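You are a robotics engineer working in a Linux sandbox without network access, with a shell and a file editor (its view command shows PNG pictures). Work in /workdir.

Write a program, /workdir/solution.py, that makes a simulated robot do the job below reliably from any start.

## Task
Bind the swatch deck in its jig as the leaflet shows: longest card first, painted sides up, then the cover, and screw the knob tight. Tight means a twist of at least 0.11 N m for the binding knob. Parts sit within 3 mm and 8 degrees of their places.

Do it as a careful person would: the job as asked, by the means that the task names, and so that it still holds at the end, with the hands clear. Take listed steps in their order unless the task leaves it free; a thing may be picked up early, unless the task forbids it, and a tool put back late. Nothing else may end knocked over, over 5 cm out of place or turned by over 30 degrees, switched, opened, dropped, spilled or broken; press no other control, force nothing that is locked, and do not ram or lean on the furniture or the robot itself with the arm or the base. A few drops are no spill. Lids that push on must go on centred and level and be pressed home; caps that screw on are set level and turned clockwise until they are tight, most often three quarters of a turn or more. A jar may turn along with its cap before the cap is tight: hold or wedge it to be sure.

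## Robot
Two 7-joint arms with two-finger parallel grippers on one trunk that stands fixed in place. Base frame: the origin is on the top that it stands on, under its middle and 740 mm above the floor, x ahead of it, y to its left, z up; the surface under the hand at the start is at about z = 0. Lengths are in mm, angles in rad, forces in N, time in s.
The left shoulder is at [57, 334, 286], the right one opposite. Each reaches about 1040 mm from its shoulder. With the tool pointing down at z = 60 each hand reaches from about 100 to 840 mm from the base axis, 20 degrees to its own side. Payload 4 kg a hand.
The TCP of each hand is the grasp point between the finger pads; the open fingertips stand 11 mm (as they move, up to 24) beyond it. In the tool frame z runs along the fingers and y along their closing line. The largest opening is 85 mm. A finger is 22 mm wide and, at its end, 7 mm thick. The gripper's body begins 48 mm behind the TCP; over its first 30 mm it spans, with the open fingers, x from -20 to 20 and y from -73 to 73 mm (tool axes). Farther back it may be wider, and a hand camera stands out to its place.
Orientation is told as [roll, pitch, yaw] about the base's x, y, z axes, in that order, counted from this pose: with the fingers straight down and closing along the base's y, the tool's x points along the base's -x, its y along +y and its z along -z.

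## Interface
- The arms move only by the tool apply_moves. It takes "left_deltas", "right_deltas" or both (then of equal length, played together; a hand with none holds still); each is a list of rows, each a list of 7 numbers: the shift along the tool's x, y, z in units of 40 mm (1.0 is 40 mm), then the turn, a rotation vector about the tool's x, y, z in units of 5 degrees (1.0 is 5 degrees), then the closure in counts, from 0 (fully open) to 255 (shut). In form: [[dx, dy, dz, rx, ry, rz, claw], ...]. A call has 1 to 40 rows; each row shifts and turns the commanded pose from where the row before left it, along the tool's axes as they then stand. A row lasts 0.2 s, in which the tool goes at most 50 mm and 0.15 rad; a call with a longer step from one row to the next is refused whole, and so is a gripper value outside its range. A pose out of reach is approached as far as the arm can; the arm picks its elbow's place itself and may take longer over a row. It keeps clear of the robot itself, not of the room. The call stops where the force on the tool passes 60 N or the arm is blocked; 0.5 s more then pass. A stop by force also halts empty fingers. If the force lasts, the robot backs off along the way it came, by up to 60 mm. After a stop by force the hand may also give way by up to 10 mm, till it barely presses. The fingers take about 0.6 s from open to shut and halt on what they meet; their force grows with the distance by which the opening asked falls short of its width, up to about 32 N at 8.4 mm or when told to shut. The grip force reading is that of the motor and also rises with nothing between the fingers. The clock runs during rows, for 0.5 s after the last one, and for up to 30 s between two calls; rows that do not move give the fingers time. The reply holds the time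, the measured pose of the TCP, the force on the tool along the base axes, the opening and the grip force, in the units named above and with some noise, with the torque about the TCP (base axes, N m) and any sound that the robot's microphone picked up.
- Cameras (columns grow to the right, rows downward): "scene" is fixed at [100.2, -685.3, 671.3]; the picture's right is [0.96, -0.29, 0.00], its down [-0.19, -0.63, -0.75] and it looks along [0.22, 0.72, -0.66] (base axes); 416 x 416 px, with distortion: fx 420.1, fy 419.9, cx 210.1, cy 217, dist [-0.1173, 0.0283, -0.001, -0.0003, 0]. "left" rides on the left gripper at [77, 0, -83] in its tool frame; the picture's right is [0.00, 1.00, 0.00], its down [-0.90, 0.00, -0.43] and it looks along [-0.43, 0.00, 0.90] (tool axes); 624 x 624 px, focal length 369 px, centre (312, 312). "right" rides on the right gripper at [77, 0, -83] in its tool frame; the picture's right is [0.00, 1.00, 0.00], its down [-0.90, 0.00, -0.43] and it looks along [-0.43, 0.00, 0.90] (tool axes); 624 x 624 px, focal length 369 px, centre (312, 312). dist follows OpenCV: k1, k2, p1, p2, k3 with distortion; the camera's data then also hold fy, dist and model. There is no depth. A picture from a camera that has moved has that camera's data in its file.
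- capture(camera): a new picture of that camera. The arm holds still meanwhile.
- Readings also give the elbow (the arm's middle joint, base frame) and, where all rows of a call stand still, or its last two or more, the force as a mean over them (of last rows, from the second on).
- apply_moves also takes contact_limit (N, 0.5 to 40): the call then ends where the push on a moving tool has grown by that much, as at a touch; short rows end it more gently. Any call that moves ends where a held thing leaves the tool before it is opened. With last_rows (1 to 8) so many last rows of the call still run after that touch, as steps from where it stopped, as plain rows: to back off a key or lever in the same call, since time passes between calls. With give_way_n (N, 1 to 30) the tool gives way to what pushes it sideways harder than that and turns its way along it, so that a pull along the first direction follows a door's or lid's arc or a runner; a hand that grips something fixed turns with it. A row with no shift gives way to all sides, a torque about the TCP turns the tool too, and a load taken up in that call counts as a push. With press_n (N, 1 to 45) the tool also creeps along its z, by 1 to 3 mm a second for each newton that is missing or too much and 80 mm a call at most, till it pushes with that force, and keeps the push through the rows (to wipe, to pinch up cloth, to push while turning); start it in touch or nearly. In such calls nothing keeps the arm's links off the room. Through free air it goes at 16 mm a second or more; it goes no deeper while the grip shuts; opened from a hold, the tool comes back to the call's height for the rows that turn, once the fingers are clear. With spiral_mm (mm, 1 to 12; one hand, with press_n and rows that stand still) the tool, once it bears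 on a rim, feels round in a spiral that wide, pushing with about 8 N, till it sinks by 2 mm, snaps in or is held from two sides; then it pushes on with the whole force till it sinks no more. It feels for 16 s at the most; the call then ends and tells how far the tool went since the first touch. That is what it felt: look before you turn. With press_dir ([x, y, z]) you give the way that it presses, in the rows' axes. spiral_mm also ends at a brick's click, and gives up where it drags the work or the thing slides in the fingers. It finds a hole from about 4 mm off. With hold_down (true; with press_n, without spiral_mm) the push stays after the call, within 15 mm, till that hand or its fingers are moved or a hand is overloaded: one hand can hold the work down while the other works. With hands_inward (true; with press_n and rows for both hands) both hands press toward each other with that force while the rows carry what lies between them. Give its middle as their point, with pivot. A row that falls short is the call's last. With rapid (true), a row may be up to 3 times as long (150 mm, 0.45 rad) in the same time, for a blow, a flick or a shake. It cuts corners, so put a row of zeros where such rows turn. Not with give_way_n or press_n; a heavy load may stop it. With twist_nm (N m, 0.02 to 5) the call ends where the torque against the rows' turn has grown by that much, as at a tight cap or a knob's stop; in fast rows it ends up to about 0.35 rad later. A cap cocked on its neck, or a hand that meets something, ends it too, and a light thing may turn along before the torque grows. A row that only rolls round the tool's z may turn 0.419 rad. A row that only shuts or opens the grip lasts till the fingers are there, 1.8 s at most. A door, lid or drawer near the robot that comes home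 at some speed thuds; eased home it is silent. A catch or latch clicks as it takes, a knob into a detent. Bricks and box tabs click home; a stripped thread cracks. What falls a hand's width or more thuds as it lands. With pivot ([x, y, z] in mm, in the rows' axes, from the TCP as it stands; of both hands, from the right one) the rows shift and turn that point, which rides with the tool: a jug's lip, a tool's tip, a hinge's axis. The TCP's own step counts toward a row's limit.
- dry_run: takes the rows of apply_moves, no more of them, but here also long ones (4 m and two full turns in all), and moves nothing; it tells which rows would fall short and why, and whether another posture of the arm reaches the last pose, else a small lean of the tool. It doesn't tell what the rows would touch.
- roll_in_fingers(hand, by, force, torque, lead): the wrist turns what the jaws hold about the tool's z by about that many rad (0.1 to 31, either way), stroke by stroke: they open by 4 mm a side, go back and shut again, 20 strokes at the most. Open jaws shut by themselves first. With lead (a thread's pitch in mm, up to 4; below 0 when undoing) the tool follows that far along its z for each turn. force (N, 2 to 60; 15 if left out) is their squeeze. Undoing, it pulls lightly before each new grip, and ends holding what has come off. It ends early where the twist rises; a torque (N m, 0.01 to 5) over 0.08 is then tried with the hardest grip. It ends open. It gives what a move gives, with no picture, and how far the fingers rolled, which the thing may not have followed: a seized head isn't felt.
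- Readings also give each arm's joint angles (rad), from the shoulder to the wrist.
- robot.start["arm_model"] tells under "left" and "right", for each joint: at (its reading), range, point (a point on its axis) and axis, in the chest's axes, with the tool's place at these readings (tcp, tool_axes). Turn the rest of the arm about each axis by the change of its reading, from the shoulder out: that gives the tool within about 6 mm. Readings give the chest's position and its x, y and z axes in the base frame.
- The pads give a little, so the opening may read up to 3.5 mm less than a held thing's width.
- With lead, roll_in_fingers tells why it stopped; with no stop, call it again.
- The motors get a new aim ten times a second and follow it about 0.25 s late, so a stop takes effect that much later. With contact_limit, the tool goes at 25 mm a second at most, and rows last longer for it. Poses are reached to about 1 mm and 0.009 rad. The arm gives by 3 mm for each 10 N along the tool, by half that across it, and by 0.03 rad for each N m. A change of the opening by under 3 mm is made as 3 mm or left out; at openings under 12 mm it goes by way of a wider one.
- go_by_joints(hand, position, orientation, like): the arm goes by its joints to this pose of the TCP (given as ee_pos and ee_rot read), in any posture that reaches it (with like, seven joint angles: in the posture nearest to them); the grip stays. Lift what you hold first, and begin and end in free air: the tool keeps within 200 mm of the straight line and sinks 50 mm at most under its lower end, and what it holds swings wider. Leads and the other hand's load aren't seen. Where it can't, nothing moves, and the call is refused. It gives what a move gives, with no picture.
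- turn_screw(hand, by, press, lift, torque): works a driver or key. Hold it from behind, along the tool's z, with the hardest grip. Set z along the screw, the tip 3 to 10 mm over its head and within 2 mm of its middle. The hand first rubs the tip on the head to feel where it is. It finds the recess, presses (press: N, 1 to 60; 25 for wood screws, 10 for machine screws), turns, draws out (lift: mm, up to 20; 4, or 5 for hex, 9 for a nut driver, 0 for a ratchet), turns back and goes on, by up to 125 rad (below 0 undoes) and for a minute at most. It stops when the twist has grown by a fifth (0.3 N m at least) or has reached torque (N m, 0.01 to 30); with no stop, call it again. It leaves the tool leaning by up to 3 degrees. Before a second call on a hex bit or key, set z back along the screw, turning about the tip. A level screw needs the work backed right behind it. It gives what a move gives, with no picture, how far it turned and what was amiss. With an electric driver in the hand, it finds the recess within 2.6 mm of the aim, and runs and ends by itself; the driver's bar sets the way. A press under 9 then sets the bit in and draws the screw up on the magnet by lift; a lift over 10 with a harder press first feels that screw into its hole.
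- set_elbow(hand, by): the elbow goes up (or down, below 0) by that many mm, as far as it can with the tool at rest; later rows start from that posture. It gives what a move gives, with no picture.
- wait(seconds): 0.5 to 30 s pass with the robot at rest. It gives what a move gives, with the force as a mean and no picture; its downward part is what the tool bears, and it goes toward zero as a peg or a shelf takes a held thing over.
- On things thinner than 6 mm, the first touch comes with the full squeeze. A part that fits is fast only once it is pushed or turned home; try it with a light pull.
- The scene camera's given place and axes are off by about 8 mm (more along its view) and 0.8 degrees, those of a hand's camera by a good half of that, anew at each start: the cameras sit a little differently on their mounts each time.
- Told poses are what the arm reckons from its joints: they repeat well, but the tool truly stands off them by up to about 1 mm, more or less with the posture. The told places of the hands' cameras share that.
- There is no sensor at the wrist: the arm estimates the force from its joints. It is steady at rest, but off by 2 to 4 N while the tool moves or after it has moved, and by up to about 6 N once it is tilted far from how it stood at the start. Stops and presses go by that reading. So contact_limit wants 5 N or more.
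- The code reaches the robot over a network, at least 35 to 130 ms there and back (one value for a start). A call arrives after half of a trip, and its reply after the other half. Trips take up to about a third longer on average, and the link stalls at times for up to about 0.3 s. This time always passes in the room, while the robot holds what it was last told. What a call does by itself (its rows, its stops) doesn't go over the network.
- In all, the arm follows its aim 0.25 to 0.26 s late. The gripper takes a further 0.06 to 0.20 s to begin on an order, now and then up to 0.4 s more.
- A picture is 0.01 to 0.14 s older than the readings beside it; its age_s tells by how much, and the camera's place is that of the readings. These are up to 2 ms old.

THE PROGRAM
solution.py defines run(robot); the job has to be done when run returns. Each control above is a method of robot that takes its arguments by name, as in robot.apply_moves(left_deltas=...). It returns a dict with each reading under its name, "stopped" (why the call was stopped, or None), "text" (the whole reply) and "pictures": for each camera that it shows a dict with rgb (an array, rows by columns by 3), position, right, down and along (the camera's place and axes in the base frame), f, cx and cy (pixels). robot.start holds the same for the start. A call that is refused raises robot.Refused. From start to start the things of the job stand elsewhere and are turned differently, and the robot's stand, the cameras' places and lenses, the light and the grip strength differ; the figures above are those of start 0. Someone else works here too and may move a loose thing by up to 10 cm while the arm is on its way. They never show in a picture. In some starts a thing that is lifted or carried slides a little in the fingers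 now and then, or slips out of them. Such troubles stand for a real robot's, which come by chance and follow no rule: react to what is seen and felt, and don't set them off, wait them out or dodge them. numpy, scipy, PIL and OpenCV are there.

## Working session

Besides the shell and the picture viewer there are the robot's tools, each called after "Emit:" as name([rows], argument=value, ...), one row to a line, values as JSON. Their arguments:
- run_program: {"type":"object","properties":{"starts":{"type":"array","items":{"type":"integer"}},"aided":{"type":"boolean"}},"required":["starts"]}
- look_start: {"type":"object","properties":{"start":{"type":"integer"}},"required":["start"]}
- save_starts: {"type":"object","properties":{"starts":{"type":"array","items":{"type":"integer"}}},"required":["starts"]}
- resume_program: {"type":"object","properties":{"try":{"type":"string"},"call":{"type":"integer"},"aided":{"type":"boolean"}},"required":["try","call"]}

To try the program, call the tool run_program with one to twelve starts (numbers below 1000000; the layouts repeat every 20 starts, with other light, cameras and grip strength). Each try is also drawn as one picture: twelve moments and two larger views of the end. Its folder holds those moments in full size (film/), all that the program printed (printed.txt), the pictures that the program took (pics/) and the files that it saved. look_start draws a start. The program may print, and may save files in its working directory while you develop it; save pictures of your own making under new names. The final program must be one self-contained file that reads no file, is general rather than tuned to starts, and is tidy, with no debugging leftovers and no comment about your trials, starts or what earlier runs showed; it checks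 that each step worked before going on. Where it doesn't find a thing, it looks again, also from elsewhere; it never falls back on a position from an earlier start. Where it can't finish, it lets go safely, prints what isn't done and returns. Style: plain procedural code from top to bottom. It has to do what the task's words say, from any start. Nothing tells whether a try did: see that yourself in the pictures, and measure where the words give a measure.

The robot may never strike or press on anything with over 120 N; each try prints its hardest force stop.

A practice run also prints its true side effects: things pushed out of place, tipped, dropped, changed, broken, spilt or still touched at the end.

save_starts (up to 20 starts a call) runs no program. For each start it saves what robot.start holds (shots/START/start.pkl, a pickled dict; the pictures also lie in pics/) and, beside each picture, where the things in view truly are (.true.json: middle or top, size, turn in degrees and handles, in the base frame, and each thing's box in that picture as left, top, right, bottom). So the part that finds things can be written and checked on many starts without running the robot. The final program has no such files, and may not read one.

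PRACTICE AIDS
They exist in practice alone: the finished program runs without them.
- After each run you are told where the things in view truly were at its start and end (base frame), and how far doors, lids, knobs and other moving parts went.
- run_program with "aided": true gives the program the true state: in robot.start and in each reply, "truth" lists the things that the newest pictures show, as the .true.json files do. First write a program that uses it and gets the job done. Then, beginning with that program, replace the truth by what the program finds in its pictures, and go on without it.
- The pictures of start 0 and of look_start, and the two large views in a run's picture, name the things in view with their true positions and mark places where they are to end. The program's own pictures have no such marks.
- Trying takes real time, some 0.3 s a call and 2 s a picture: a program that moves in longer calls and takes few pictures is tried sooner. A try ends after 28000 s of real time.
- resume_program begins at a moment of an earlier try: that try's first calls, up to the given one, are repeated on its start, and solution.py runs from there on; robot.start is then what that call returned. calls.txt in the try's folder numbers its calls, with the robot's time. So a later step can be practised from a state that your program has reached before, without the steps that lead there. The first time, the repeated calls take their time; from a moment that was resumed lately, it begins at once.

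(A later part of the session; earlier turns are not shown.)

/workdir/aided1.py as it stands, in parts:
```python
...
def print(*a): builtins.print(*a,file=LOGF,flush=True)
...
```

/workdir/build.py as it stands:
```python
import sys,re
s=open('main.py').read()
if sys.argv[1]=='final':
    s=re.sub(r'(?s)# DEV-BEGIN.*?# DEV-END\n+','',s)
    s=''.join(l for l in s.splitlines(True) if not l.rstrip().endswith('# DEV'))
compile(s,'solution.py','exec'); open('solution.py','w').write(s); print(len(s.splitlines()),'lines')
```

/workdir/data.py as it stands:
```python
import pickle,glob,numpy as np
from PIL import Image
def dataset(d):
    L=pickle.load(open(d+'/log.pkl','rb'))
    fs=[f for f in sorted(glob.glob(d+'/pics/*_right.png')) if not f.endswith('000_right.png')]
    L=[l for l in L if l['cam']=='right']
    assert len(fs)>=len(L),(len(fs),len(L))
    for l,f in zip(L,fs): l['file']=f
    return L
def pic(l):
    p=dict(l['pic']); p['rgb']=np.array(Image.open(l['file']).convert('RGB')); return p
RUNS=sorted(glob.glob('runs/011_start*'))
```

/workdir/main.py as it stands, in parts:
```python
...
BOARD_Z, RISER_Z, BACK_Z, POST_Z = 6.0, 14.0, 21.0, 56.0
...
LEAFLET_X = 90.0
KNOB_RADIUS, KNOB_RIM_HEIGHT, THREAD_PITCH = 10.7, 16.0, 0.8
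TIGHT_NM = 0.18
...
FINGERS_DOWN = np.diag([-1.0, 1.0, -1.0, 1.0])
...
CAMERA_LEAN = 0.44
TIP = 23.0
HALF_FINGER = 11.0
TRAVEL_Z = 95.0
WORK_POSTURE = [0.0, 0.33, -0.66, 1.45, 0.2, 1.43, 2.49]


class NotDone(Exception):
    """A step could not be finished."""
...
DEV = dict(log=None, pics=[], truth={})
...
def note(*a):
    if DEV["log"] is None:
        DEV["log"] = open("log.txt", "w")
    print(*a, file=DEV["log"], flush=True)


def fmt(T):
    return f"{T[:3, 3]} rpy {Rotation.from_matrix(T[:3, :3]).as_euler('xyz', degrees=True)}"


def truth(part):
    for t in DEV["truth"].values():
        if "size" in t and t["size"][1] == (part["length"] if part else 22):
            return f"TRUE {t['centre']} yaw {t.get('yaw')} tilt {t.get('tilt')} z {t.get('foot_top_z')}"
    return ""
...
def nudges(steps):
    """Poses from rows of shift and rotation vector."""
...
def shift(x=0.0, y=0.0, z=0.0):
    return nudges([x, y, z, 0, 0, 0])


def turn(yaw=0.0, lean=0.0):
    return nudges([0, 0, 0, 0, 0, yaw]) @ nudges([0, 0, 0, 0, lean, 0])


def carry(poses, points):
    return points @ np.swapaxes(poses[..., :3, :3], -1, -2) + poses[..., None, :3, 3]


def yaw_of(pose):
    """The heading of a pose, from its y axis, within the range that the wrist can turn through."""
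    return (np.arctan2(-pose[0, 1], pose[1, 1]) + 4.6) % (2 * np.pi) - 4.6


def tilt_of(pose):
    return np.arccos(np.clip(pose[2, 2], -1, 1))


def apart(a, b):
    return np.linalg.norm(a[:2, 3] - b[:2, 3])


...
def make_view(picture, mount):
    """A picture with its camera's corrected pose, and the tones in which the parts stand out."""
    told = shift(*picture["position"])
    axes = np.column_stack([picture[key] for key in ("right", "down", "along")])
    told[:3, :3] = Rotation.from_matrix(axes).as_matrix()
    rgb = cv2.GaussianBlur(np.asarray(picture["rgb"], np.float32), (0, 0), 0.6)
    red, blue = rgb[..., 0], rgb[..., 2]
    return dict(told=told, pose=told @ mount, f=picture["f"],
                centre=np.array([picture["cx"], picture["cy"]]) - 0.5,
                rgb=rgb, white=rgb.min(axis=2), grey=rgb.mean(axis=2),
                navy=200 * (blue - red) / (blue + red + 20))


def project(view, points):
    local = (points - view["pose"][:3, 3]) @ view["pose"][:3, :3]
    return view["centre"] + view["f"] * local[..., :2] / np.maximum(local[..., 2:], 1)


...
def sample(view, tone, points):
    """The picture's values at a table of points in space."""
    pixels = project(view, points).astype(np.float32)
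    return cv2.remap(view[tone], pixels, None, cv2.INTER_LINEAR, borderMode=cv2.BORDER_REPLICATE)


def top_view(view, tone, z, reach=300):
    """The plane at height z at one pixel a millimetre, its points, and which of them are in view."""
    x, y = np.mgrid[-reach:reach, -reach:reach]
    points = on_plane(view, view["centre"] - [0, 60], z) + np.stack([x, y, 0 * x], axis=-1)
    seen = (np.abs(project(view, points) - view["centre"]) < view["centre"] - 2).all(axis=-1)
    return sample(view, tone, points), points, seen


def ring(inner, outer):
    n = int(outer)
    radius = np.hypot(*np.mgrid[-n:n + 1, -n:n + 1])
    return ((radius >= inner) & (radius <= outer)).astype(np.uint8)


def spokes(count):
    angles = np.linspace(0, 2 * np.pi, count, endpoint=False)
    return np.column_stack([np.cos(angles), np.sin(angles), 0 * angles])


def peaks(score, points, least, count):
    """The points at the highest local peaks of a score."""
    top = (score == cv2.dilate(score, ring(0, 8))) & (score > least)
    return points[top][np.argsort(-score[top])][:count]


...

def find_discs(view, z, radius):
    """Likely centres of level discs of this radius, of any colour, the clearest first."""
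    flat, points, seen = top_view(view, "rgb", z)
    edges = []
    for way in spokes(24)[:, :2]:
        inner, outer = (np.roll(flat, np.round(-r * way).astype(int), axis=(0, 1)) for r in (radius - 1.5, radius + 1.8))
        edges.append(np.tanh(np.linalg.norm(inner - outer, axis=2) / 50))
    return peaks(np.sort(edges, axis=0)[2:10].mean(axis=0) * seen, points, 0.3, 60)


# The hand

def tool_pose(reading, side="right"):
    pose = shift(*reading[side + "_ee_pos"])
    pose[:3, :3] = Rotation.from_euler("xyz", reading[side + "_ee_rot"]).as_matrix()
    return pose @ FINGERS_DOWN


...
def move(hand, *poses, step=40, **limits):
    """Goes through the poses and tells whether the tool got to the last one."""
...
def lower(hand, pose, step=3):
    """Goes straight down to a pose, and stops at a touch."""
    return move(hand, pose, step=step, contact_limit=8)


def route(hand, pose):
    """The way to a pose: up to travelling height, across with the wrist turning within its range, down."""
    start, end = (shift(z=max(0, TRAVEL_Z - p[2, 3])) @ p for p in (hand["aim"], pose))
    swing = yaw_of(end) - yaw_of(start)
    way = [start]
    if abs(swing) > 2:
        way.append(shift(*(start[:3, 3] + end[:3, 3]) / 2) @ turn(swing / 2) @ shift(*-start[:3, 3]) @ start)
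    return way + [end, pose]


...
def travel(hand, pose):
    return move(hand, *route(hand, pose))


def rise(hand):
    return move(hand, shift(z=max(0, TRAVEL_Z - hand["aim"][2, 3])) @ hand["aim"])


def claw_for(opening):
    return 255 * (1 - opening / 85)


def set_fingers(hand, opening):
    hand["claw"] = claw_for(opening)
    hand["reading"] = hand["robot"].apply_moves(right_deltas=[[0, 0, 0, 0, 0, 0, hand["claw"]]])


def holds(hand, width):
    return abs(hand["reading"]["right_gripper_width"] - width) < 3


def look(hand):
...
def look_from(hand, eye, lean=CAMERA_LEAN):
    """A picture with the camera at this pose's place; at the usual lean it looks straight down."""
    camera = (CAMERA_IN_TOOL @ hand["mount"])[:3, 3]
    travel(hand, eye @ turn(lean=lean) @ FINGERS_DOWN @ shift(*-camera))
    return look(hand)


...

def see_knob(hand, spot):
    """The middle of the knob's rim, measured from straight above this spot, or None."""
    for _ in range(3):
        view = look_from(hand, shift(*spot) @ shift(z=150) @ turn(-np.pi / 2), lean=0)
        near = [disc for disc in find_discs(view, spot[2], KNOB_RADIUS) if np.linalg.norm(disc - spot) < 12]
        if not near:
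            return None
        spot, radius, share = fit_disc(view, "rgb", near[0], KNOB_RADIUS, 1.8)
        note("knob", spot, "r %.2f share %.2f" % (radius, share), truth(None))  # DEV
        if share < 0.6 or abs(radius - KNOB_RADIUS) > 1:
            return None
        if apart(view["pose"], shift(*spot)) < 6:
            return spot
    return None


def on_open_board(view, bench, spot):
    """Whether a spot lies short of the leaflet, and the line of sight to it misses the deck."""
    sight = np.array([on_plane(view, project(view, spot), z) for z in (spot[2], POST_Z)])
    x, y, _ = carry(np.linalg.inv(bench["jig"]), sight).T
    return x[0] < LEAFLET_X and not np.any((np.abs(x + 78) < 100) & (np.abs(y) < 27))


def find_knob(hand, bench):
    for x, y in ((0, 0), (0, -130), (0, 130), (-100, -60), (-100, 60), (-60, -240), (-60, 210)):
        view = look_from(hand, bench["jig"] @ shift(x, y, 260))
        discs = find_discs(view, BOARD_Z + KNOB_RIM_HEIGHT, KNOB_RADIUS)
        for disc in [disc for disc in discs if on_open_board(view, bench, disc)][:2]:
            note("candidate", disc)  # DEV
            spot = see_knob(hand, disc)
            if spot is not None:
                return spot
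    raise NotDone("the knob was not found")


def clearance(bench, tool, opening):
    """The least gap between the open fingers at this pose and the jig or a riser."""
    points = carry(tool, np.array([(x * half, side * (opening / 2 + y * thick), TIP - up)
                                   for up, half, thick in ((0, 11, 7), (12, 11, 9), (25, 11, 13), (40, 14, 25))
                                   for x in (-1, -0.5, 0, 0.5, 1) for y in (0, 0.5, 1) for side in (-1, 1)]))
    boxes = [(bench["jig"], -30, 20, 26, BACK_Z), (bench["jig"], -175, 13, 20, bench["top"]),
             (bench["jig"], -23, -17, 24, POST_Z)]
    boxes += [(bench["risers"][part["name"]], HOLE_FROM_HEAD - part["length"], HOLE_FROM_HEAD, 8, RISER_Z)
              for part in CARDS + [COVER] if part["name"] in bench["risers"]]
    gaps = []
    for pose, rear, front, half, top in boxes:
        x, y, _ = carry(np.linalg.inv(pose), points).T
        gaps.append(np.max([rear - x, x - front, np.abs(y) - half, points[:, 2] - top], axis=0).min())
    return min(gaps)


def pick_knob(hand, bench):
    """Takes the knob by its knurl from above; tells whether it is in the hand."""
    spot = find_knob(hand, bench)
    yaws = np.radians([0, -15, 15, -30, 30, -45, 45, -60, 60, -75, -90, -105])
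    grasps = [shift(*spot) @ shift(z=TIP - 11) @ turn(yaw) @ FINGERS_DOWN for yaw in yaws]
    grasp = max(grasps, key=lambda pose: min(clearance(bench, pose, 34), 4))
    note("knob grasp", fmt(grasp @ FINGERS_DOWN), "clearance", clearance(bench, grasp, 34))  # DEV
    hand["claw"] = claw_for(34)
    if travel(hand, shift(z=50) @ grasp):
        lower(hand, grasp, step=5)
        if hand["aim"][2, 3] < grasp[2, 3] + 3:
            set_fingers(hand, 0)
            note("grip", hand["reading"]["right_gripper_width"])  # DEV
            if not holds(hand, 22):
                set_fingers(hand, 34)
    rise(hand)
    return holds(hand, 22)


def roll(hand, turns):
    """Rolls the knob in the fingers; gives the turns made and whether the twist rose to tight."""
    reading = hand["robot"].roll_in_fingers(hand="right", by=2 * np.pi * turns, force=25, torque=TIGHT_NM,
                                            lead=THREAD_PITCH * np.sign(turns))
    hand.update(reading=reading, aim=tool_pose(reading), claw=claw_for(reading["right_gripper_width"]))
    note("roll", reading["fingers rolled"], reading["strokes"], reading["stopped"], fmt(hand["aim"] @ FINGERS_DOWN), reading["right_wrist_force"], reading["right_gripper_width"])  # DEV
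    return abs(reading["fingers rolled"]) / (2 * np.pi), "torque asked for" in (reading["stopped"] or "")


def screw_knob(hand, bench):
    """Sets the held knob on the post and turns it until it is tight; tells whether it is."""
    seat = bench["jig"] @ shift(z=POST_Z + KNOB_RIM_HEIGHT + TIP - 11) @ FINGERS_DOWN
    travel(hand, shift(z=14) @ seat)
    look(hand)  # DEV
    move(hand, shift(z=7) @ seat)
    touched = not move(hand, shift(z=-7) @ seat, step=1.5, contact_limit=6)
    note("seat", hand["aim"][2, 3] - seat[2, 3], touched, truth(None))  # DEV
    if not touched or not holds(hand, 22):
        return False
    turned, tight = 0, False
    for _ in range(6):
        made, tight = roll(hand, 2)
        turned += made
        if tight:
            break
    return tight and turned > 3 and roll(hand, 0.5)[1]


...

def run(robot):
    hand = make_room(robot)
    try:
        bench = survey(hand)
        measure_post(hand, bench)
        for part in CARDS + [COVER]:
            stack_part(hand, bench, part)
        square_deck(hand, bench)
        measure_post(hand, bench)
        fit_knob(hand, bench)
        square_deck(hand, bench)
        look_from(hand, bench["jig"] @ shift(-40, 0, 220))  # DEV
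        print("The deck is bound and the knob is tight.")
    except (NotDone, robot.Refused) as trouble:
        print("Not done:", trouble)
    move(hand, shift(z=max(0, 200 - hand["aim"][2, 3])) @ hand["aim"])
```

```bash
cd /workdir && cp main.py main_v1.py; for r in runs/014_start1 runs/014_start13; do echo "## $r"; grep -E "MOVE|MISS|PUT|NOT|mount|^jig|^post" $r/log.txt | cut -c1-200; sed -n '/===== square/,$p' $r/log.txt | cut -c1-230; done
```

```text
## runs/014_start1
mount [ 4.06 -6.26  2.39] [-1.32 -2.44  4.85] rms 0.15 n 32
jig rough [324.29  42.98   0.  ] rpy [0.  0.  0.4]
jig fine [325.62  43.01  21.  ] rpy [0.   0.   0.12] 0.8479328 TRUE [248.0, 43.0, 37.0] yaw -90.0 tilt 0 z [18.0, 56.0]
jig [325.62  43.01   0.  ] rpy [0.   0.   0.12] found 14
post [325.8   42.88  55.  ] r 2.52 share 1.00 eye [325.68  42.56 157.16]
   MOVE [260.28  42.92  48.93] rpy [0.62 0.15 0.16] err [ -0.78   0.75 -15.96] [ 1.87 -2.54 -0.31] [-0.7, 0.6, -1.3] stopped in row 4 (right hand): the force on the tool changed by as much as was aske
   MOVE [273.3   42.14  55.47] rpy [2.21 0.57 0.23] err [-0.51  0.61 -9.22] [ 1.51 -3.21  5.98] [-1.5, -0.8, 0.5] stopped in row 4 (right hand): the force on the tool changed by as much as was asked; 
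   MOVE [273.9   42.4   55.31] rpy [ 2.12  0.4  -0.11] err [ 0.06  0.33 -8.98] [ 0.03 -2.78 -6.11] [-2.8, 1.4, -1.3] stopped in row 3 (right hand): the force on the tool changed by as much as was aske
post [326.63  42.3   55.  ] r 2.67 share 0.98 eye [327.18  42.87 156.06]
   MOVE [326.63  42.3   77.  ] rpy [0.   0.   0.12] err [ 0.33 -0.1  -7.  ] [0.   0.   2.04] [-1.4, -0.6, -0.9] stopped in row 8 (right hand): the force on the tool changed by as much as was asked; th
===== square
squeeze 36.0 21.2 [-2.6, 1.0, -0.1]
  pic 63 t 346.6
post [326.63  42.3   55.  ] r 2.67 share 0.98 eye [327.18  42.87 156.06]
===== knob
  pic 64 t 349.4
candidate [346.48  83.96  22.  ]
  pic 65 t 354.4
knob [345.98  82.99  22.  ] r 9.79 share 0.94 TRUE [346.0, 84.0, 15.0] yaw 0.0 tilt 0 z [6.0, 23.0]
knob grasp [345.98  82.99  34.  ] rpy [ 0.  0. 60.] clearance 8.622007202211364
grip 22.0
  pic 66 t 368.5
   MOVE [326.63  42.3   77.  ] rpy [0.   0.   0.12] err [ 0.33 -0.1  -7.  ] [0.   0.   2.04] [-1.4, -0.6, -0.9] stopped in row 8 (right hand): the force on the tool changed by as much as was asked; the commanded pose now lies on t
seat 0.0 True TRUE [329.0, 42.0, 79.0] yaw -61.0 tilt 0 z [70.0, 87.0]
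roll 12.566 5 None [325.   43.2  81.7] rpy [  0.11  -0.11 179.79] [-1.2, -0.2, -0.5] 31.9
roll 12.566 6 None [324.9  42.2  79.9] rpy [  0.52  -0.23 179.28] [-1.5, 1.0, -0.4] 31.9
roll 10.21 6 the twist at the wrist rose to the torque asked for [325.3  42.3  79.7] rpy [  0.97  -0.34 171.72] [-1.8, 0.3, -0.8] 32.5
roll 0.035 2 the twist at the wrist rose to the torque asked for [325.3  42.6  79.6] rpy [  0.69  -0.29 167.19] [-1.0, 0.1, -0.4] 31.9
===== square
squeeze 36.5 24.1 [-1.5, 1.1, 0.0]
  pic 67 t 561.9
## runs/014_start13
mount [-2.83 -0.08 -8.29] [0.72 2.36 3.31] rms 0.17 n 35
jig rough [374.36  41.69   0.  ] rpy [0. 0. 0.]
jig fine [376.02  42.43  21.  ] rpy [ 0.    0.   -0.06] 0.89886236 TRUE [298.0, 43.0, 37.0] yaw -90.0 tilt 0 z [18.0, 56.0]
jig [376.02  42.43   0.  ] rpy [ 0.    0.   -0.06] found 14
post [375.76  42.24  55.  ] r 2.53 share 1.00 eye [376.55  42.41 156.46]
post [376.47  41.61  55.  ] r 2.66 share 1.00 eye [377.04  41.38 155.84]
   MOVE [376.47  41.61  77.  ] rpy [ 0.    0.   -0.06] err [-0.33  0.29 -5.6 ] [-2.    0.   -0.98] [0.5, 2.4, 1.7] stopped in row 10 (right hand): the force on the tool changed by as much as was asked
   MOVE [370.79  43.96 200.  ] rpy [ 0.06 25.16  0.01] err [-40.64  -1.95  87.64] [-1.97 -4.19 -4.34] [-0.7, -1.3, 0.6] None
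===== square
squeeze 35.9 19.2 [-1.6, 0.5, 2.3]
  pic 63 t 354.4
post [376.47  41.61  55.  ] r 2.66 share 1.00 eye [377.04  41.38 155.84]
===== knob
  pic 64 t 357.4
candidate [446.12  37.7   22.  ]
  pic 65 t 362.4
knob [447.27  39.62  22.  ] r 9.77 share 0.92 TRUE [445.0, 39.0, 15.0] yaw -135.0 tilt 0 z [6.0, 23.0]
knob grasp [447.27  39.62  34.  ] rpy [0. 0. 0.] clearance 36.766691464013945
grip 21.1
  pic 66 t 373.8
   MOVE [376.47  41.61  77.  ] rpy [ 0.    0.   -0.06] err [-0.33  0.29 -5.6 ] [-2.    0.   -0.98] [0.5, 2.4, 1.7] stopped in row 10 (right hand): the force on the tool changed by as much as was asked; the commanded pose now lies 
seat -1.3999999999999915 True TRUE [374.0, 42.0, 78.0] yaw -135.0 tilt 0 z [70.0, 87.0]
roll 12.566 5 None [375.4  42.1  81.7] rpy [  0.4    0.   179.79] [-0.8, 0.2, 1.2] 32.0
roll 12.566 6 None [375.3  42.9  81.6] rpy [  0.52   0.29 179.56] [-0.4, 0.3, 2.7] 32.0
roll 8.412 5 the twist at the wrist rose to the torque asked for [375.1  43.4  81.7] rpy [  0.11   0.57 104.79] [-0.3, 0.3, 2.6] 32.0
roll 0.035 2 the twist at the wrist rose to the torque asked for [375.   43.4  81.6] rpy [ 0.    0.52 93.51] [-0.6, 0.5, 1.4] 32.0
===== square
squeeze 36.7 13.2 [-1.1, 3.5, 2.1]
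  pic 67 t 554.4
   MOVE [370.79  43.96 200.  ] rpy [ 0.06 25.16  0.01] err [-40.64  -1.95  87.64] [-1.97 -4.19 -4.34] [-0.7, -1.3, 0.6] None
```

```bash
cd /workdir && python3 - <<'EOF'
from data import *
import cv2
rows=[]
for r in ('runs/014_start1','runs/014_start13'):
    L=dataset(r)
    a=pic(L[65])['rgb'][80:200,252:372]; b=pic(L[66])['rgb'][330:570,192:432]; c=pic(L[64])['rgb'][262:462,212:412]
    rows.append(np.hstack([cv2.resize(x,(480,480),interpolation=cv2.INTER_CUBIC) for x in (c,a,b)]))
Image.fromarray(np.vstack(rows)).save('m.png')
EOF
```

```text
(no output)
```

View /workdir/m.png

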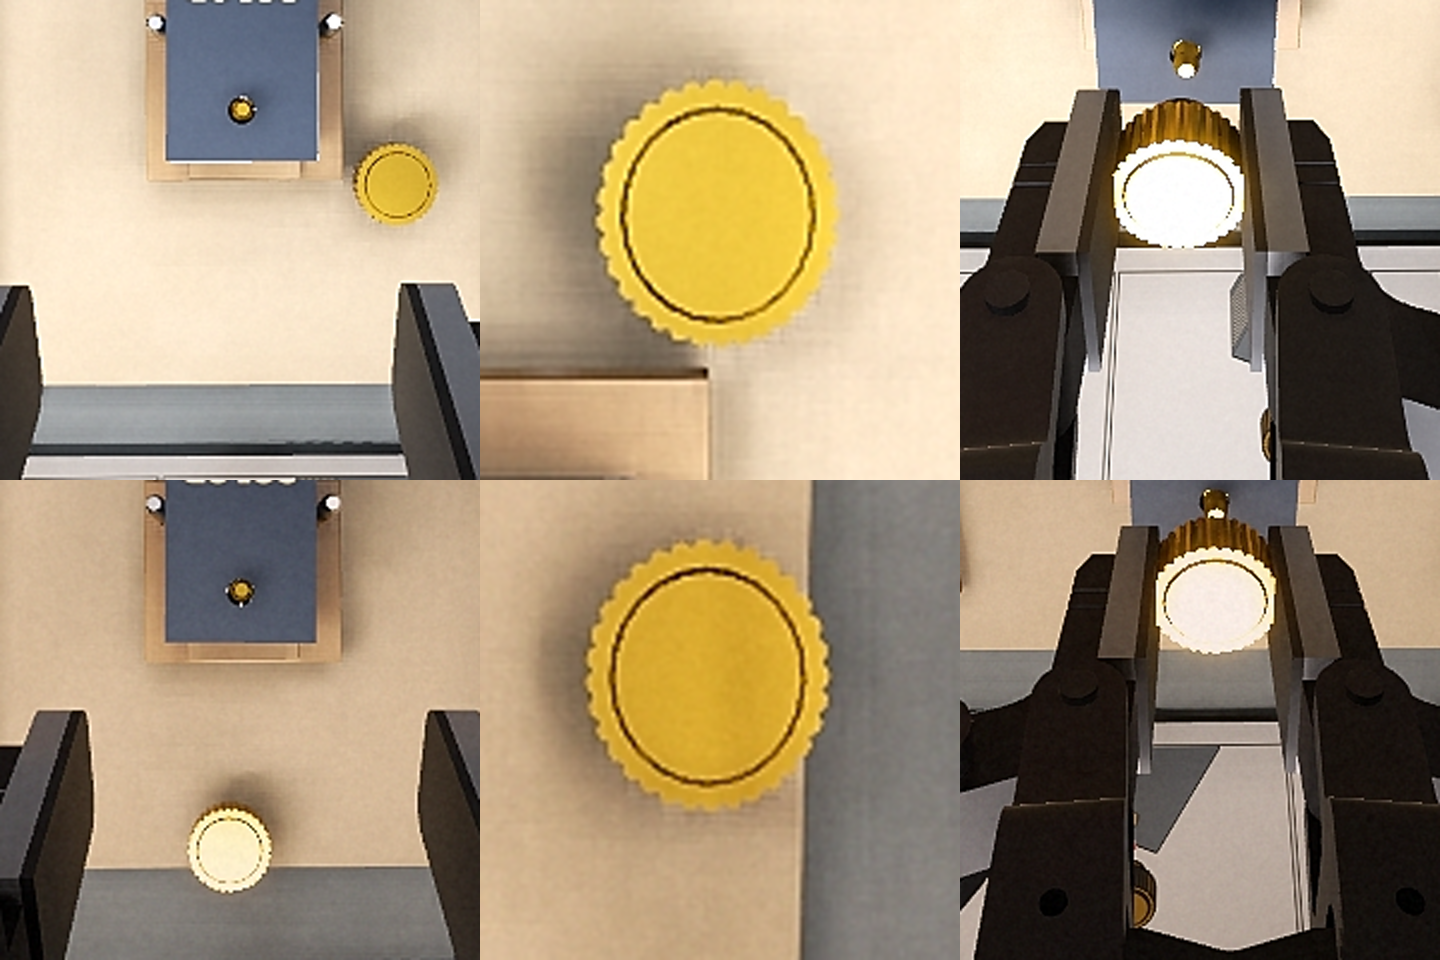

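```bash
cd /workdir && python3 - <<'EOF'
s=open('main.py').read()
a=s.index("def find_discs("); b=s.index("# The hand")
s=s[:a]+'''def find_grooves(view, z):
    """Likely places of the round groove in the knob's top, if that lies level near this height."""
    flat, points, seen = top_view(view, "lines", z)
    flat = np.tanh(cv2.dilate(flat, np.ones((2, 2))) / 0.15)
    round_it = [np.roll(flat, np.round(GROOVE_RADIUS * way[:2]).astype(int), axis=(0, 1)) for way in spokes(24)]
    score = np.sort(round_it, axis=0)[2:12].mean(axis=0) - cv2.blur(flat, (9, 9))
    return peaks(score * seen, points, 0.15, 8)


def fit_groove(view, pose, spread):
    """The pose of the knob's top that fits its groove best, and the share of the groove that agrees."""
    ways = spokes(60)

    def misfit(step):
        gaps = np.sum((project(view, carry(pose @ nudges(step), GROOVE_RADIUS * ways)) - pixels) * across, axis=1)
        return np.concatenate([gaps[found], 0.5 * step / spread])

    step = np.zeros(6)
    for reach in (2.0, 1.2, 0.8):
        probes = carry(pose @ nudges(step), ways[:, None] * np.linspace(-reach, reach, 41)[:, None] + GROOVE_RADIUS * ways[:, None])
        profiles = ndimage.gaussian_filter1d(sample(view, "lines", probes), 2, axis=1)
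        pixels = project(view, probes[np.arange(len(ways)), profiles.argmax(axis=1)])
        found = profiles.max(axis=1) > 0.06
        across = project(view, probes[:, -1]) - project(view, probes[:, 0])
        across /= np.linalg.norm(across, axis=1, keepdims=True)
        step = least_squares(misfit, step, x_scale=spread, loss="cauchy", f_scale=0.4).x
    return pose @ nudges(step), np.sum(np.abs(misfit(step)[:-6]) < 0.5) / len(ways)


'''+s[b:]
s=s.replace('''    red, blue = rgb[..., 0], rgb[..., 2]
''','''    red, blue = rgb[..., 0], rgb[..., 2]
    lines = 1 - (red + 10) / (cv2.morphologyEx(red, cv2.MORPH_CLOSE, ring(0, 3)) + 10)
''').replace("grey=rgb.mean(axis=2),\n","grey=rgb.mean(axis=2), lines=lines,\n")
s=s.replace("KNOB_RADIUS, KNOB_RIM_HEIGHT, THREAD_PITCH = 10.7, 16.0, 0.8","KNOB_WIDTH, KNOB_HEIGHT, GROOVE_RADIUS, THREAD_PITCH = 22.0, 17.0, 8.8, 0.8")
open('main.py','w').write(s)
EOF
cat > t6.py <<'EOF'
from data import *
import main as M, pickle, numpy as np, time
M.note=lambda *a:None
for r,idx in (('runs/014_start1',(0,1,2,3,4,5,6,63,64,65)),('runs/014_start13',(0,1,2,3,4,5,6,63,64,65)),('runs/013_start0',(0,1,2,3,4,5,6,64,65))):
    L=dataset(r); mount=L[-1]['mount']
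    kn=L[6]['truth']['binding knob']['centre']
    for i in idx:
        v=M.make_view(pic(L[i]),mount)
        t=time.time()
        c=M.find_grooves(v,23)
        out=[]
        for k,p in enumerate(c):
            pose,share=M.fit_groove(v,M.shift(*p),np.array([3,3,5,.02,.02,.01]))
            d=pose[:3,3]-[kn[0],kn[1],23]
            if np.hypot(*d[:2])<6: out.append(f"#{k} d {d} sh {share:.2f}")
            elif share>0.4: out.append(f"FALSE#{k} {share:.2f}")
        print(r[5:],i,'eye',(v['pose'][:3,3]-[kn[0],kn[1],23]).round(),len(c),out,'%.2f'%(time.time()-t))
EOF
python3 t6.py
```

```text
014_start1 0 eye [ -12. -121.  354.] 8 ['FALSE#0 0.60', 'FALSE#1 0.48', 'FALSE#2 0.58', 'FALSE#3 0.42', '#4 d [ 1.32 -4.12  1.02] sh 0.32', 'FALSE#7 0.65'] 0.29
014_start1 1 eye [  -8. -190.  281.] 8 ['FALSE#1 0.57', 'FALSE#3 0.45', 'FALSE#4 0.45', 'FALSE#5 0.43'] 0.23
014_start1 2 eye [-15.  71. 280.] 8 ['#1 d [ 0.73 -1.45 -5.63] sh 0.90', 'FALSE#2 0.50', 'FALSE#4 0.42'] 0.19
014_start1 3 eye [-147.  -42.  221.] 8 ['FALSE#0 0.83', 'FALSE#1 0.45', 'FALSE#2 0.57', 'FALSE#3 0.65', 'FALSE#5 0.72', 'FALSE#6 0.48', 'FALSE#7 0.52'] 0.23
014_start1 4 eye [-63.  37. 221.] 8 ['#0 d [ 1.94 -0.86 -4.12] sh 0.75', 'FALSE#4 0.58'] 0.20
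014_start1 5 eye [ 17. -46. 221.] 3 ['#0 d [ 0.47  0.48 -3.99] sh 0.93', 'FALSE#2 0.58'] 0.12
014_start1 6 eye [-20. -41. 134.] 8 ['FALSE#0 0.67', 'FALSE#1 0.45', 'FALSE#2 0.85', '#3 d [ 1.24  0.7  -3.09] sh 0.63', 'FALSE#6 0.47'] 0.23
014_start1 63 eye [-19. -41. 133.] 8 ['FALSE#0 0.45', 'FALSE#2 0.80', '#3 d [ 1.46  0.8  -2.86] sh 0.62', 'FALSE#4 0.83'] 0.24
014_start1 64 eye [-19. -43. 237.] 8 ['FALSE#0 0.47', '#1 d [ 1.14  0.69 -4.31] sh 0.98', 'FALSE#2 0.53', 'FALSE#5 0.45'] 0.23
014_start1 65 eye [  1.  -1. 149.] 8 ['#0 d [ 1.08 -0.15 -3.39] sh 1.00', 'FALSE#6 0.42'] 0.26
014_start13 0 eye [-104.  -82.  365.] 8 ['FALSE#0 0.93', 'FALSE#1 0.43', 'FALSE#2 0.78', 'FALSE#4 0.42', 'FALSE#6 0.43'] 0.21
014_start13 1 eye [ -60. -150.  291.] 8 ['#0 d [ 0.34 -4.31  5.73] sh 0.68', 'FALSE#1 0.48'] 0.24
014_start13 2 eye [-61. 109. 291.] 8 ['FALSE#6 0.42'] 0.24
014_start13 3 eye [-201.   -0.  233.] 8 ['FALSE#0 0.70', 'FALSE#1 0.52', '#2 d [ 2.81 -0.71 -1.33] sh 0.60', 'FALSE#4 0.45', 'FALSE#5 0.67', 'FALSE#7 0.43'] 0.23
014_start13 4 eye [-123.   83.  232.] 8 ['FALSE#0 0.52', 'FALSE#1 0.43', 'FALSE#2 0.50', 'FALSE#4 0.45', 'FALSE#5 0.63', 'FALSE#6 0.43', 'FALSE#7 0.53'] 0.25
014_start13 5 eye [-40.   5. 233.] 5 ['#0 d [ 2.24 -1.05 -4.25] sh 1.00', 'FALSE#2 0.45'] 0.16
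014_start13 6 eye [-68.   3. 133.] 8 ['FALSE#0 0.90', '#1 d [ 2.03 -0.85 -2.2 ] sh 0.85', 'FALSE#2 0.48'] 0.24
014_start13 63 eye [-68.   2. 133.] 8 ['FALSE#0 0.92', '#1 d [ 2.02 -0.73 -2.47] sh 0.82', 'FALSE#2 0.92', 'FALSE#4 0.43', 'FALSE#5 0.90'] 0.25
014_start13 64 eye [-67.   1. 237.] 8 ['#0 d [ 2.32 -0.76 -4.54] sh 0.85', 'FALSE#1 0.58'] 0.23
014_start13 65 eye [  2.  -2. 149.] 8 ['#0 d [ 1.26 -0.43 -3.  ] sh 1.00', 'FALSE#1 0.82', 'FALSE#2 0.45'] 0.21
013_start0 0 eye [-133.  -68.  356.] 7 ['FALSE#0 0.68', 'FALSE#3 0.85', 'FALSE#4 0.42'] 0.21
013_start0 1 eye [ -40. -186.  281.] 8 ['FALSE#4 0.42', 'FALSE#5 0.47', 'FALSE#7 0.43'] 0.26
013_start0 2 eye [-38.  75. 281.] 8 ['FALSE#0 0.58', '#2 d [ 1.38 -1.49 -7.51] sh 0.65'] 0.24
013_start0 3 eye [-190.  -32.  223.] 8 ['FALSE#0 0.70', 'FALSE#1 0.48', 'FALSE#2 0.50', 'FALSE#3 0.63', 'FALSE#4 0.58', 'FALSE#5 0.45', 'FALSE#7 0.47'] 0.27
013_start0 4 eye [-112.   47.  222.] 8 ['FALSE#0 0.43', 'FALSE#1 0.52', '#5 d [ 2.56 -0.75 -4.98] sh 0.57'] 0.25
013_start0 5 eye [-32. -33. 222.] 2 ['#0 d [ 0.95  0.89 -4.39] sh 1.00'] 0.16
013_start0 6 eye [-66. -32. 133.] 8 ['FALSE#0 0.92', '#2 d [ 1.56  0.89 -3.08] sh 0.92', 'FALSE#3 0.50', 'FALSE#4 0.93', 'FALSE#6 0.97'] 0.22
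013_start0 64 eye [-65. -33. 133.] 7 ['FALSE#0 0.92', '#1 d [ 1.85  0.89 -2.81] sh 0.90', 'FALSE#4 0.43'] 0.18
013_start0 65 eye [ 10. -35. 217.] 8 ['#0 d [ 0.37  1.09 -5.31] sh 0.98'] 0.21
```

```bash
cd /workdir && sed -i 's/22.0, 17.0, 8.8, 0.8/22.0, 17.0, 8.62, 0.8/; s/return peaks(score \* seen, points, 0.15, 8)/return peaks(score * seen, points, 0.12, 30)/' main.py && cat > t6.py <<'EOF'
from data import *
import main as M, pickle, numpy as np, time
M.note=lambda *a:None
for r,idx in (('runs/014_start1',(1,2,4,5,6,63,64,65)),('runs/014_start13',(1,2,4,5,6,63,64,65)),('runs/013_start0',(1,2,4,5,6,64,65))):
    L=dataset(r); mount=L[-1]['mount']
    kn=L[6]['truth']['binding knob']['centre']; um=L[6]['truth']['deck back']['centre']
    bench=dict(jig=M.shift(um[0]+77,um[1]))
    for i in idx:
        v=M.make_view(pic(L[i]),mount)
        c=[p for p in M.find_grooves(v,23) if M.on_open_board(v,bench,p)]
        out=[]
        for k,p in enumerate(c):
            pose,share=M.fit_groove(v,M.shift(*p),np.array([3,3,3,.002,.002,.01]))
            d=pose[:3,3]-[kn[0],kn[1],23]
            inner=M.sample(v,'lines',M.carry(pose,M.spokes(16)[:,None]*np.array([1,3,5,6.5])[:,None])).mean()
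            if np.hypot(*d[:2])<6: out.append(f"#{k} d {d} sh {share:.2f} in {inner:.3f}")
            elif share>0.5: out.append(f"FALSE#{k} {share:.2f} z {d[2]:.0f} in {inner:.3f}")
        print(r[5:],i,'eye',(v['pose'][:3,3]-[kn[0],kn[1],23]).round(),len(c),out)
    if len(L)>66 and '013' not in r:
        l=L[66]; v=M.make_view(pic(l),mount)
        best=None
        for dx in (-4,-2,0,2,4):
            prior=l['tool']@M.shift(dx,0,11)@M.FINGERS_DOWN
            pose,share=M.fit_groove(v,prior,np.array([3,1,3,.03,.1,.01]))
            print('  held',dx,M.fmt(np.linalg.inv(l['tool']@M.FINGERS_DOWN)@pose),share,pose[:3,3],l['truth']['binding knob']['centre'])
EOF
python3 t6.py
```

```text
014_start1 1 eye [  -8. -190.  281.] 1 []
014_start1 2 eye [-15.  71. 280.] 9 ['#0 d [ 0.44 -0.12 -0.37] sh 0.92 in 0.001']
014_start1 4 eye [-63.  37. 221.] 7 ['#0 d [ 0.69 -0.12  0.21] sh 0.75 in 0.002']
014_start1 5 eye [ 17. -46. 221.] 3 ['#0 d [ 0.79 -0.43  0.42] sh 0.93 in 0.002']
014_start1 6 eye [-20. -41. 134.] 1 ['#0 d [ 0.79 -0.17 -0.23] sh 0.63 in 0.006']
014_start1 63 eye [-19. -41. 133.] 1 ['#0 d [ 1.05 -0.05 -0.11] sh 0.62 in 0.005']
014_start1 64 eye [-19. -43. 237.] 5 ['#0 d [ 0.76 -0.14  0.25] sh 0.98 in 0.004']
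014_start1 65 eye [  1.  -1. 149.] 6 ['#0 d [ 1.08 -0.18 -0.24] sh 1.00 in 0.004']
  held -4 [-0.16 -0.37 -6.96] rpy [-0.08 -8.59  0.  ] 0.43333333333333335 [326.74  41.35  90.64] [329.0, 42.0, 79.0]
  held -2 [  2.1   -0.46 -10.63] rpy [ 0.17 -0.94  0.01] 0.6666666666666666 [329.    41.26  86.97] [329.0, 42.0, 79.0]
  held 0 [ 0.79 -0.34 -8.14] rpy [ 1.13 -8.33 -0.04] 0.5166666666666667 [327.69  41.37  89.46] [329.0, 42.0, 79.0]
  held 2 [  2.29  -0.5  -11.68] rpy [  0.29 -31.74  -0.08] 0.23333333333333334 [329.18  41.22  85.92] [329.0, 42.0, 79.0]
  held 4 [-10.13   0.06  -6.4 ] rpy [ 0.02 -0.71  0.  ] 0.3 [316.77  41.79  91.2 ] [329.0, 42.0, 79.0]
014_start13 1 eye [ -60. -150.  291.] 3 ['#0 d [ 1.2  -1.07  0.04] sh 0.58 in 0.005']
014_start13 2 eye [-61. 109. 291.] 11 []
014_start13 4 eye [-123.   83.  232.] 16 ['FALSE#1 0.65 z 0 in 0.059']
014_start13 5 eye [-40.   5. 233.] 10 ['#0 d [ 1.42 -0.94  0.34] sh 1.00 in 0.003', 'FALSE#3 0.55 z 1 in 0.068']
014_start13 6 eye [-68.   3. 133.] 1 ['#0 d [ 0.59 -0.77  0.59] sh 0.85 in 0.002']
014_start13 63 eye [-68.   2. 133.] 1 ['#0 d [ 0.58 -0.67  0.31] sh 0.82 in 0.002']
014_start13 64 eye [-67.   1. 237.] 7 ['#0 d [ 1.02 -0.72  0.01] sh 0.83 in 0.005']
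014_start13 65 eye [  2.  -2. 149.] 6 ['#0 d [ 1.26 -0.47  0.11] sh 1.00 in 0.004']
  held -4 [  0.49  -0.53 -12.41] rpy [  0.19 -12.34  -0.  ] 0.5 [377.21  41.1   84.89] [374.0, 42.0, 78.0]
  held -2 [ -1.71  -0.61 -10.85] rpy [0.02 0.96 0.  ] 0.65 [375.01  41.02  86.44] [374.0, 42.0, 78.0]
  held 0 [ -1.93  -0.61 -10.45] rpy [0.15 0.38 0.01] 0.65 [374.79  41.01  86.85] [374.0, 42.0, 78.0]
  held 2 [ -1.89  -0.62 -10.43] rpy [-0.26 -0.22 -0.02] 0.6833333333333333 [374.83  41.    86.87] [374.0, 42.0, 78.0]
  held 4 [ -1.96  -0.61 -10.32] rpy [-0.26 -0.13 -0.02] 0.6833333333333333 [374.76  41.01  86.98] [374.0, 42.0, 78.0]
013_start0 1 eye [ -40. -186.  281.] 2 []
013_start0 2 eye [-38.  75. 281.] 11 ['#0 d [ 0.56  0.11 -1.41] sh 0.65 in 0.000']
013_start0 4 eye [-112.   47.  222.] 4 ['#1 d [ 0.41  0.15 -0.72] sh 0.57 in 0.002']
013_start0 5 eye [-32. -33. 222.] 2 ['#0 d [0.3  0.23 0.1 ] sh 1.00 in 0.001']
013_start0 6 eye [-66. -32. 133.] 1 ['#0 d [ 0.2   0.23 -0.34] sh 0.90 in 0.001']
013_start0 64 eye [-65. -33. 133.] 1 ['#0 d [ 0.48  0.19 -0.02] sh 0.90 in 0.010']
013_start0 65 eye [ 10. -35. 217.] 1 ['#0 d [ 0.57  0.36 -0.76] sh 0.98 in 0.001']
```

```bash
cd /workdir && python3 - <<'EOF'
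s=open('main.py').read()
a=s.index("# The hand")
s=s[:a]+'''def find_knob_top(view, z, play, wanted):
    """The pose of the knob's top near this height at a wanted spot, tilted by about `play`, or None."""
    for spot in filter(wanted, find_grooves(view, z)):
        pose, share = fit_groove(view, shift(*spot), np.array([3, 3, 3, play, play, 0.01]))
        marks = sample(view, "lines", carry(pose, spokes(16)[:, None] * np.linspace(1, 6.5, 4)[:, None])).mean()
        note("groove", fmt(pose), "share %.2f marks %.3f" % (share, marks), truth(None))  # DEV
        if share > 0.45 and marks < 0.025 and abs(pose[2, 3] - z) < 10:
            return pose
    return None


'''+s[a:]
a=s.index("def see_knob("); b=s.index("def on_open_board")
s=s[:a]+s[b:]
a=s.index("def find_knob(hand"); b=s.index("def clearance")
s=s[:a]+'''def find_knob(hand, bench):
    hand["claw"] = 0
    for x, y, z in ((0, 0, 230), (10, -80, 200), (10, 80, 200), (-90, -60, 230), (-90, 60, 230), (-50, -220, 230),
                    (-50, 200, 230)):
        view = look_from(hand, bench["jig"] @ shift(x, y, z))
        place = find_knob_top(view, BOARD_Z + KNOB_HEIGHT, 0.002, lambda spot: on_open_board(view, bench, spot))
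        if place is not None:
            return place
    raise NotDone("the knob was not found")


def see_knob(hand, place, play=0.002):
    """The pose of the knob's top, if a new picture shows it near this place."""
    return find_knob_top(look(hand), place[2, 3], play, lambda spot: apart(shift(*spot), place) < 10)


'''+s[b:]
a=s.index("def pick_knob("); b=s.index("def roll(")
s=s[:a]+'''def pick_knob(hand, bench, place):
    """Takes the knob by its knurl from above; tells whether it is in the hand."""
    yaws = np.radians([0, -15, 15, -30, 30, -45, 45, -60, 60, -75, -90, -105])
    yaw = max(yaws, key=lambda yaw: min(clearance(bench, shift(*place[:3, 3]) @ turn(yaw) @ KNOB_GRASP, 34), 5))
    hand["claw"] = claw_for(60)
    travel(hand, shift(*place[:3, 3]) @ shift(z=60) @ turn(yaw) @ KNOB_GRASP)
    place = see_knob(hand, place)
    if place is None:
        return False
    grasp = shift(*place[:3, 3]) @ turn(yaw) @ KNOB_GRASP
    note("knob grasp", fmt(grasp @ FINGERS_DOWN), "clearance", clearance(bench, grasp, 34))  # DEV
    set_fingers(hand, 34)
    if move(hand, shift(z=50) @ grasp):
        lower(hand, grasp, step=5)
        if hand["aim"][2, 3] < grasp[2, 3] + 3:
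            set_fingers(hand, 0)
            note("grip", hand["reading"]["right_gripper_width"])  # DEV
            if not holds(hand, KNOB_WIDTH):
                set_fingers(hand, 34)
    rise(hand)
    return holds(hand, KNOB_WIDTH)


'''+s[b:]
a=s.index("def screw_knob("); b=s.index("def run(")
s=s[:a]+'''def seat_knob(hand, bench):
    """Sets the held knob on the post, if it sits straight and centred in the fingers."""
    seat = bench["jig"] @ shift(z=POST_Z + KNOB_HEIGHT)
    travel(hand, shift(z=14) @ seat @ KNOB_GRASP)
    top = see_knob(hand, shift(z=14) @ seat, play=0.1)
    if top is None:
        return False
    held = np.linalg.inv(tool_pose(hand["reading"])) @ top
    note("knob held", fmt(KNOB_GRASP @ held))  # DEV
    if abs(held[0, 3]) > 2.2 or tilt_of(top) > 0.1:
        return False
    seat = seat @ KNOB_GRASP @ shift(-held[0, 3] / 2, 0, -KNOB_GRASP[2, 3] * 0 + KNOB_GRASP[2, 3] - held[2, 3])
    move(hand, shift(z=6) @ seat)
    touched = not move(hand, shift(z=-7) @ seat, step=1.5, contact_limit=6)
    note("seat", hand["aim"][2, 3] - seat[2, 3], touched)  # DEV
    return touched and holds(hand, KNOB_WIDTH)


def screw_knob(hand, bench):
    """Turns the knob until it is tight; tells whether it is."""
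    turned, tight = 0, False
    for _ in range(6):
        made, tight = roll(hand, 2)
        turned += made
        if tight:
            break
    return tight and turned > 3 and roll(hand, 0.5)[1]


def fit_knob(hand, bench):
    note("===== knob"); DEV["tag"] = "knob"  # DEV
    home = bench["jig"] @ shift(z=bench["top"] + KNOB_HEIGHT)
    for _ in range(4):
        place = find_knob(hand, bench)
        if pick_knob(hand, bench, place) and seat_knob(hand, bench):
            tight = screw_knob(hand, bench)
            set_fingers(hand, 60)
            move(hand, shift(z=40) @ hand["aim"])
            travel(hand, shift(z=50) @ home @ KNOB_GRASP)
            top = see_knob(hand, home)
            if tight and top is not None and abs(top[2, 3] - home[2, 3]) < 2:
                return
    raise NotDone("the knob is not screwed tight")


'''+s[b:]
s=s.replace("TIP = 23.0\n","TIP = 23.0\nKNOB_GRASP = np.array([[-1, 0, 0, 0], [0, 1, 0, 0], [0, 0, -1, TIP - 12], [0, 0, 0, 1]])\n")
s=s.replace("-KNOB_GRASP[2, 3] * 0 + KNOB_GRASP[2, 3]","KNOB_GRASP[2, 3]")
s=s.replace('''def yaw_of(pose):
    """The heading of a pose, from its y axis, within the range that the wrist can turn through."""
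    return (np.arctan2(-pose[0, 1], pose[1, 1]) + 4.6) % (2 * np.pi) - 4.6''','''def yaw_of(pose, near=0.0):
    """The heading of a pose, from its y axis, within half a turn of a given one."""
    return (np.arctan2(-pose[0, 1], pose[1, 1]) - near + np.pi) % (2 * np.pi) + near - np.pi''')
s=s.replace('''    swing = yaw_of(end) - yaw_of(start)
''','''    swing = yaw_of(end, MIDDLE_YAW) - yaw_of(start, MIDDLE_YAW + hand["reading"]["right_joint angles"][6])
''')
s=s.replace("TRAVEL_Z = 95.0\n","TRAVEL_Z = 95.0\nMIDDLE_YAW = -1.45\n")
open('main.py','w').write(s)
EOF
python3 build.py dev
```

```text
835 lines
```

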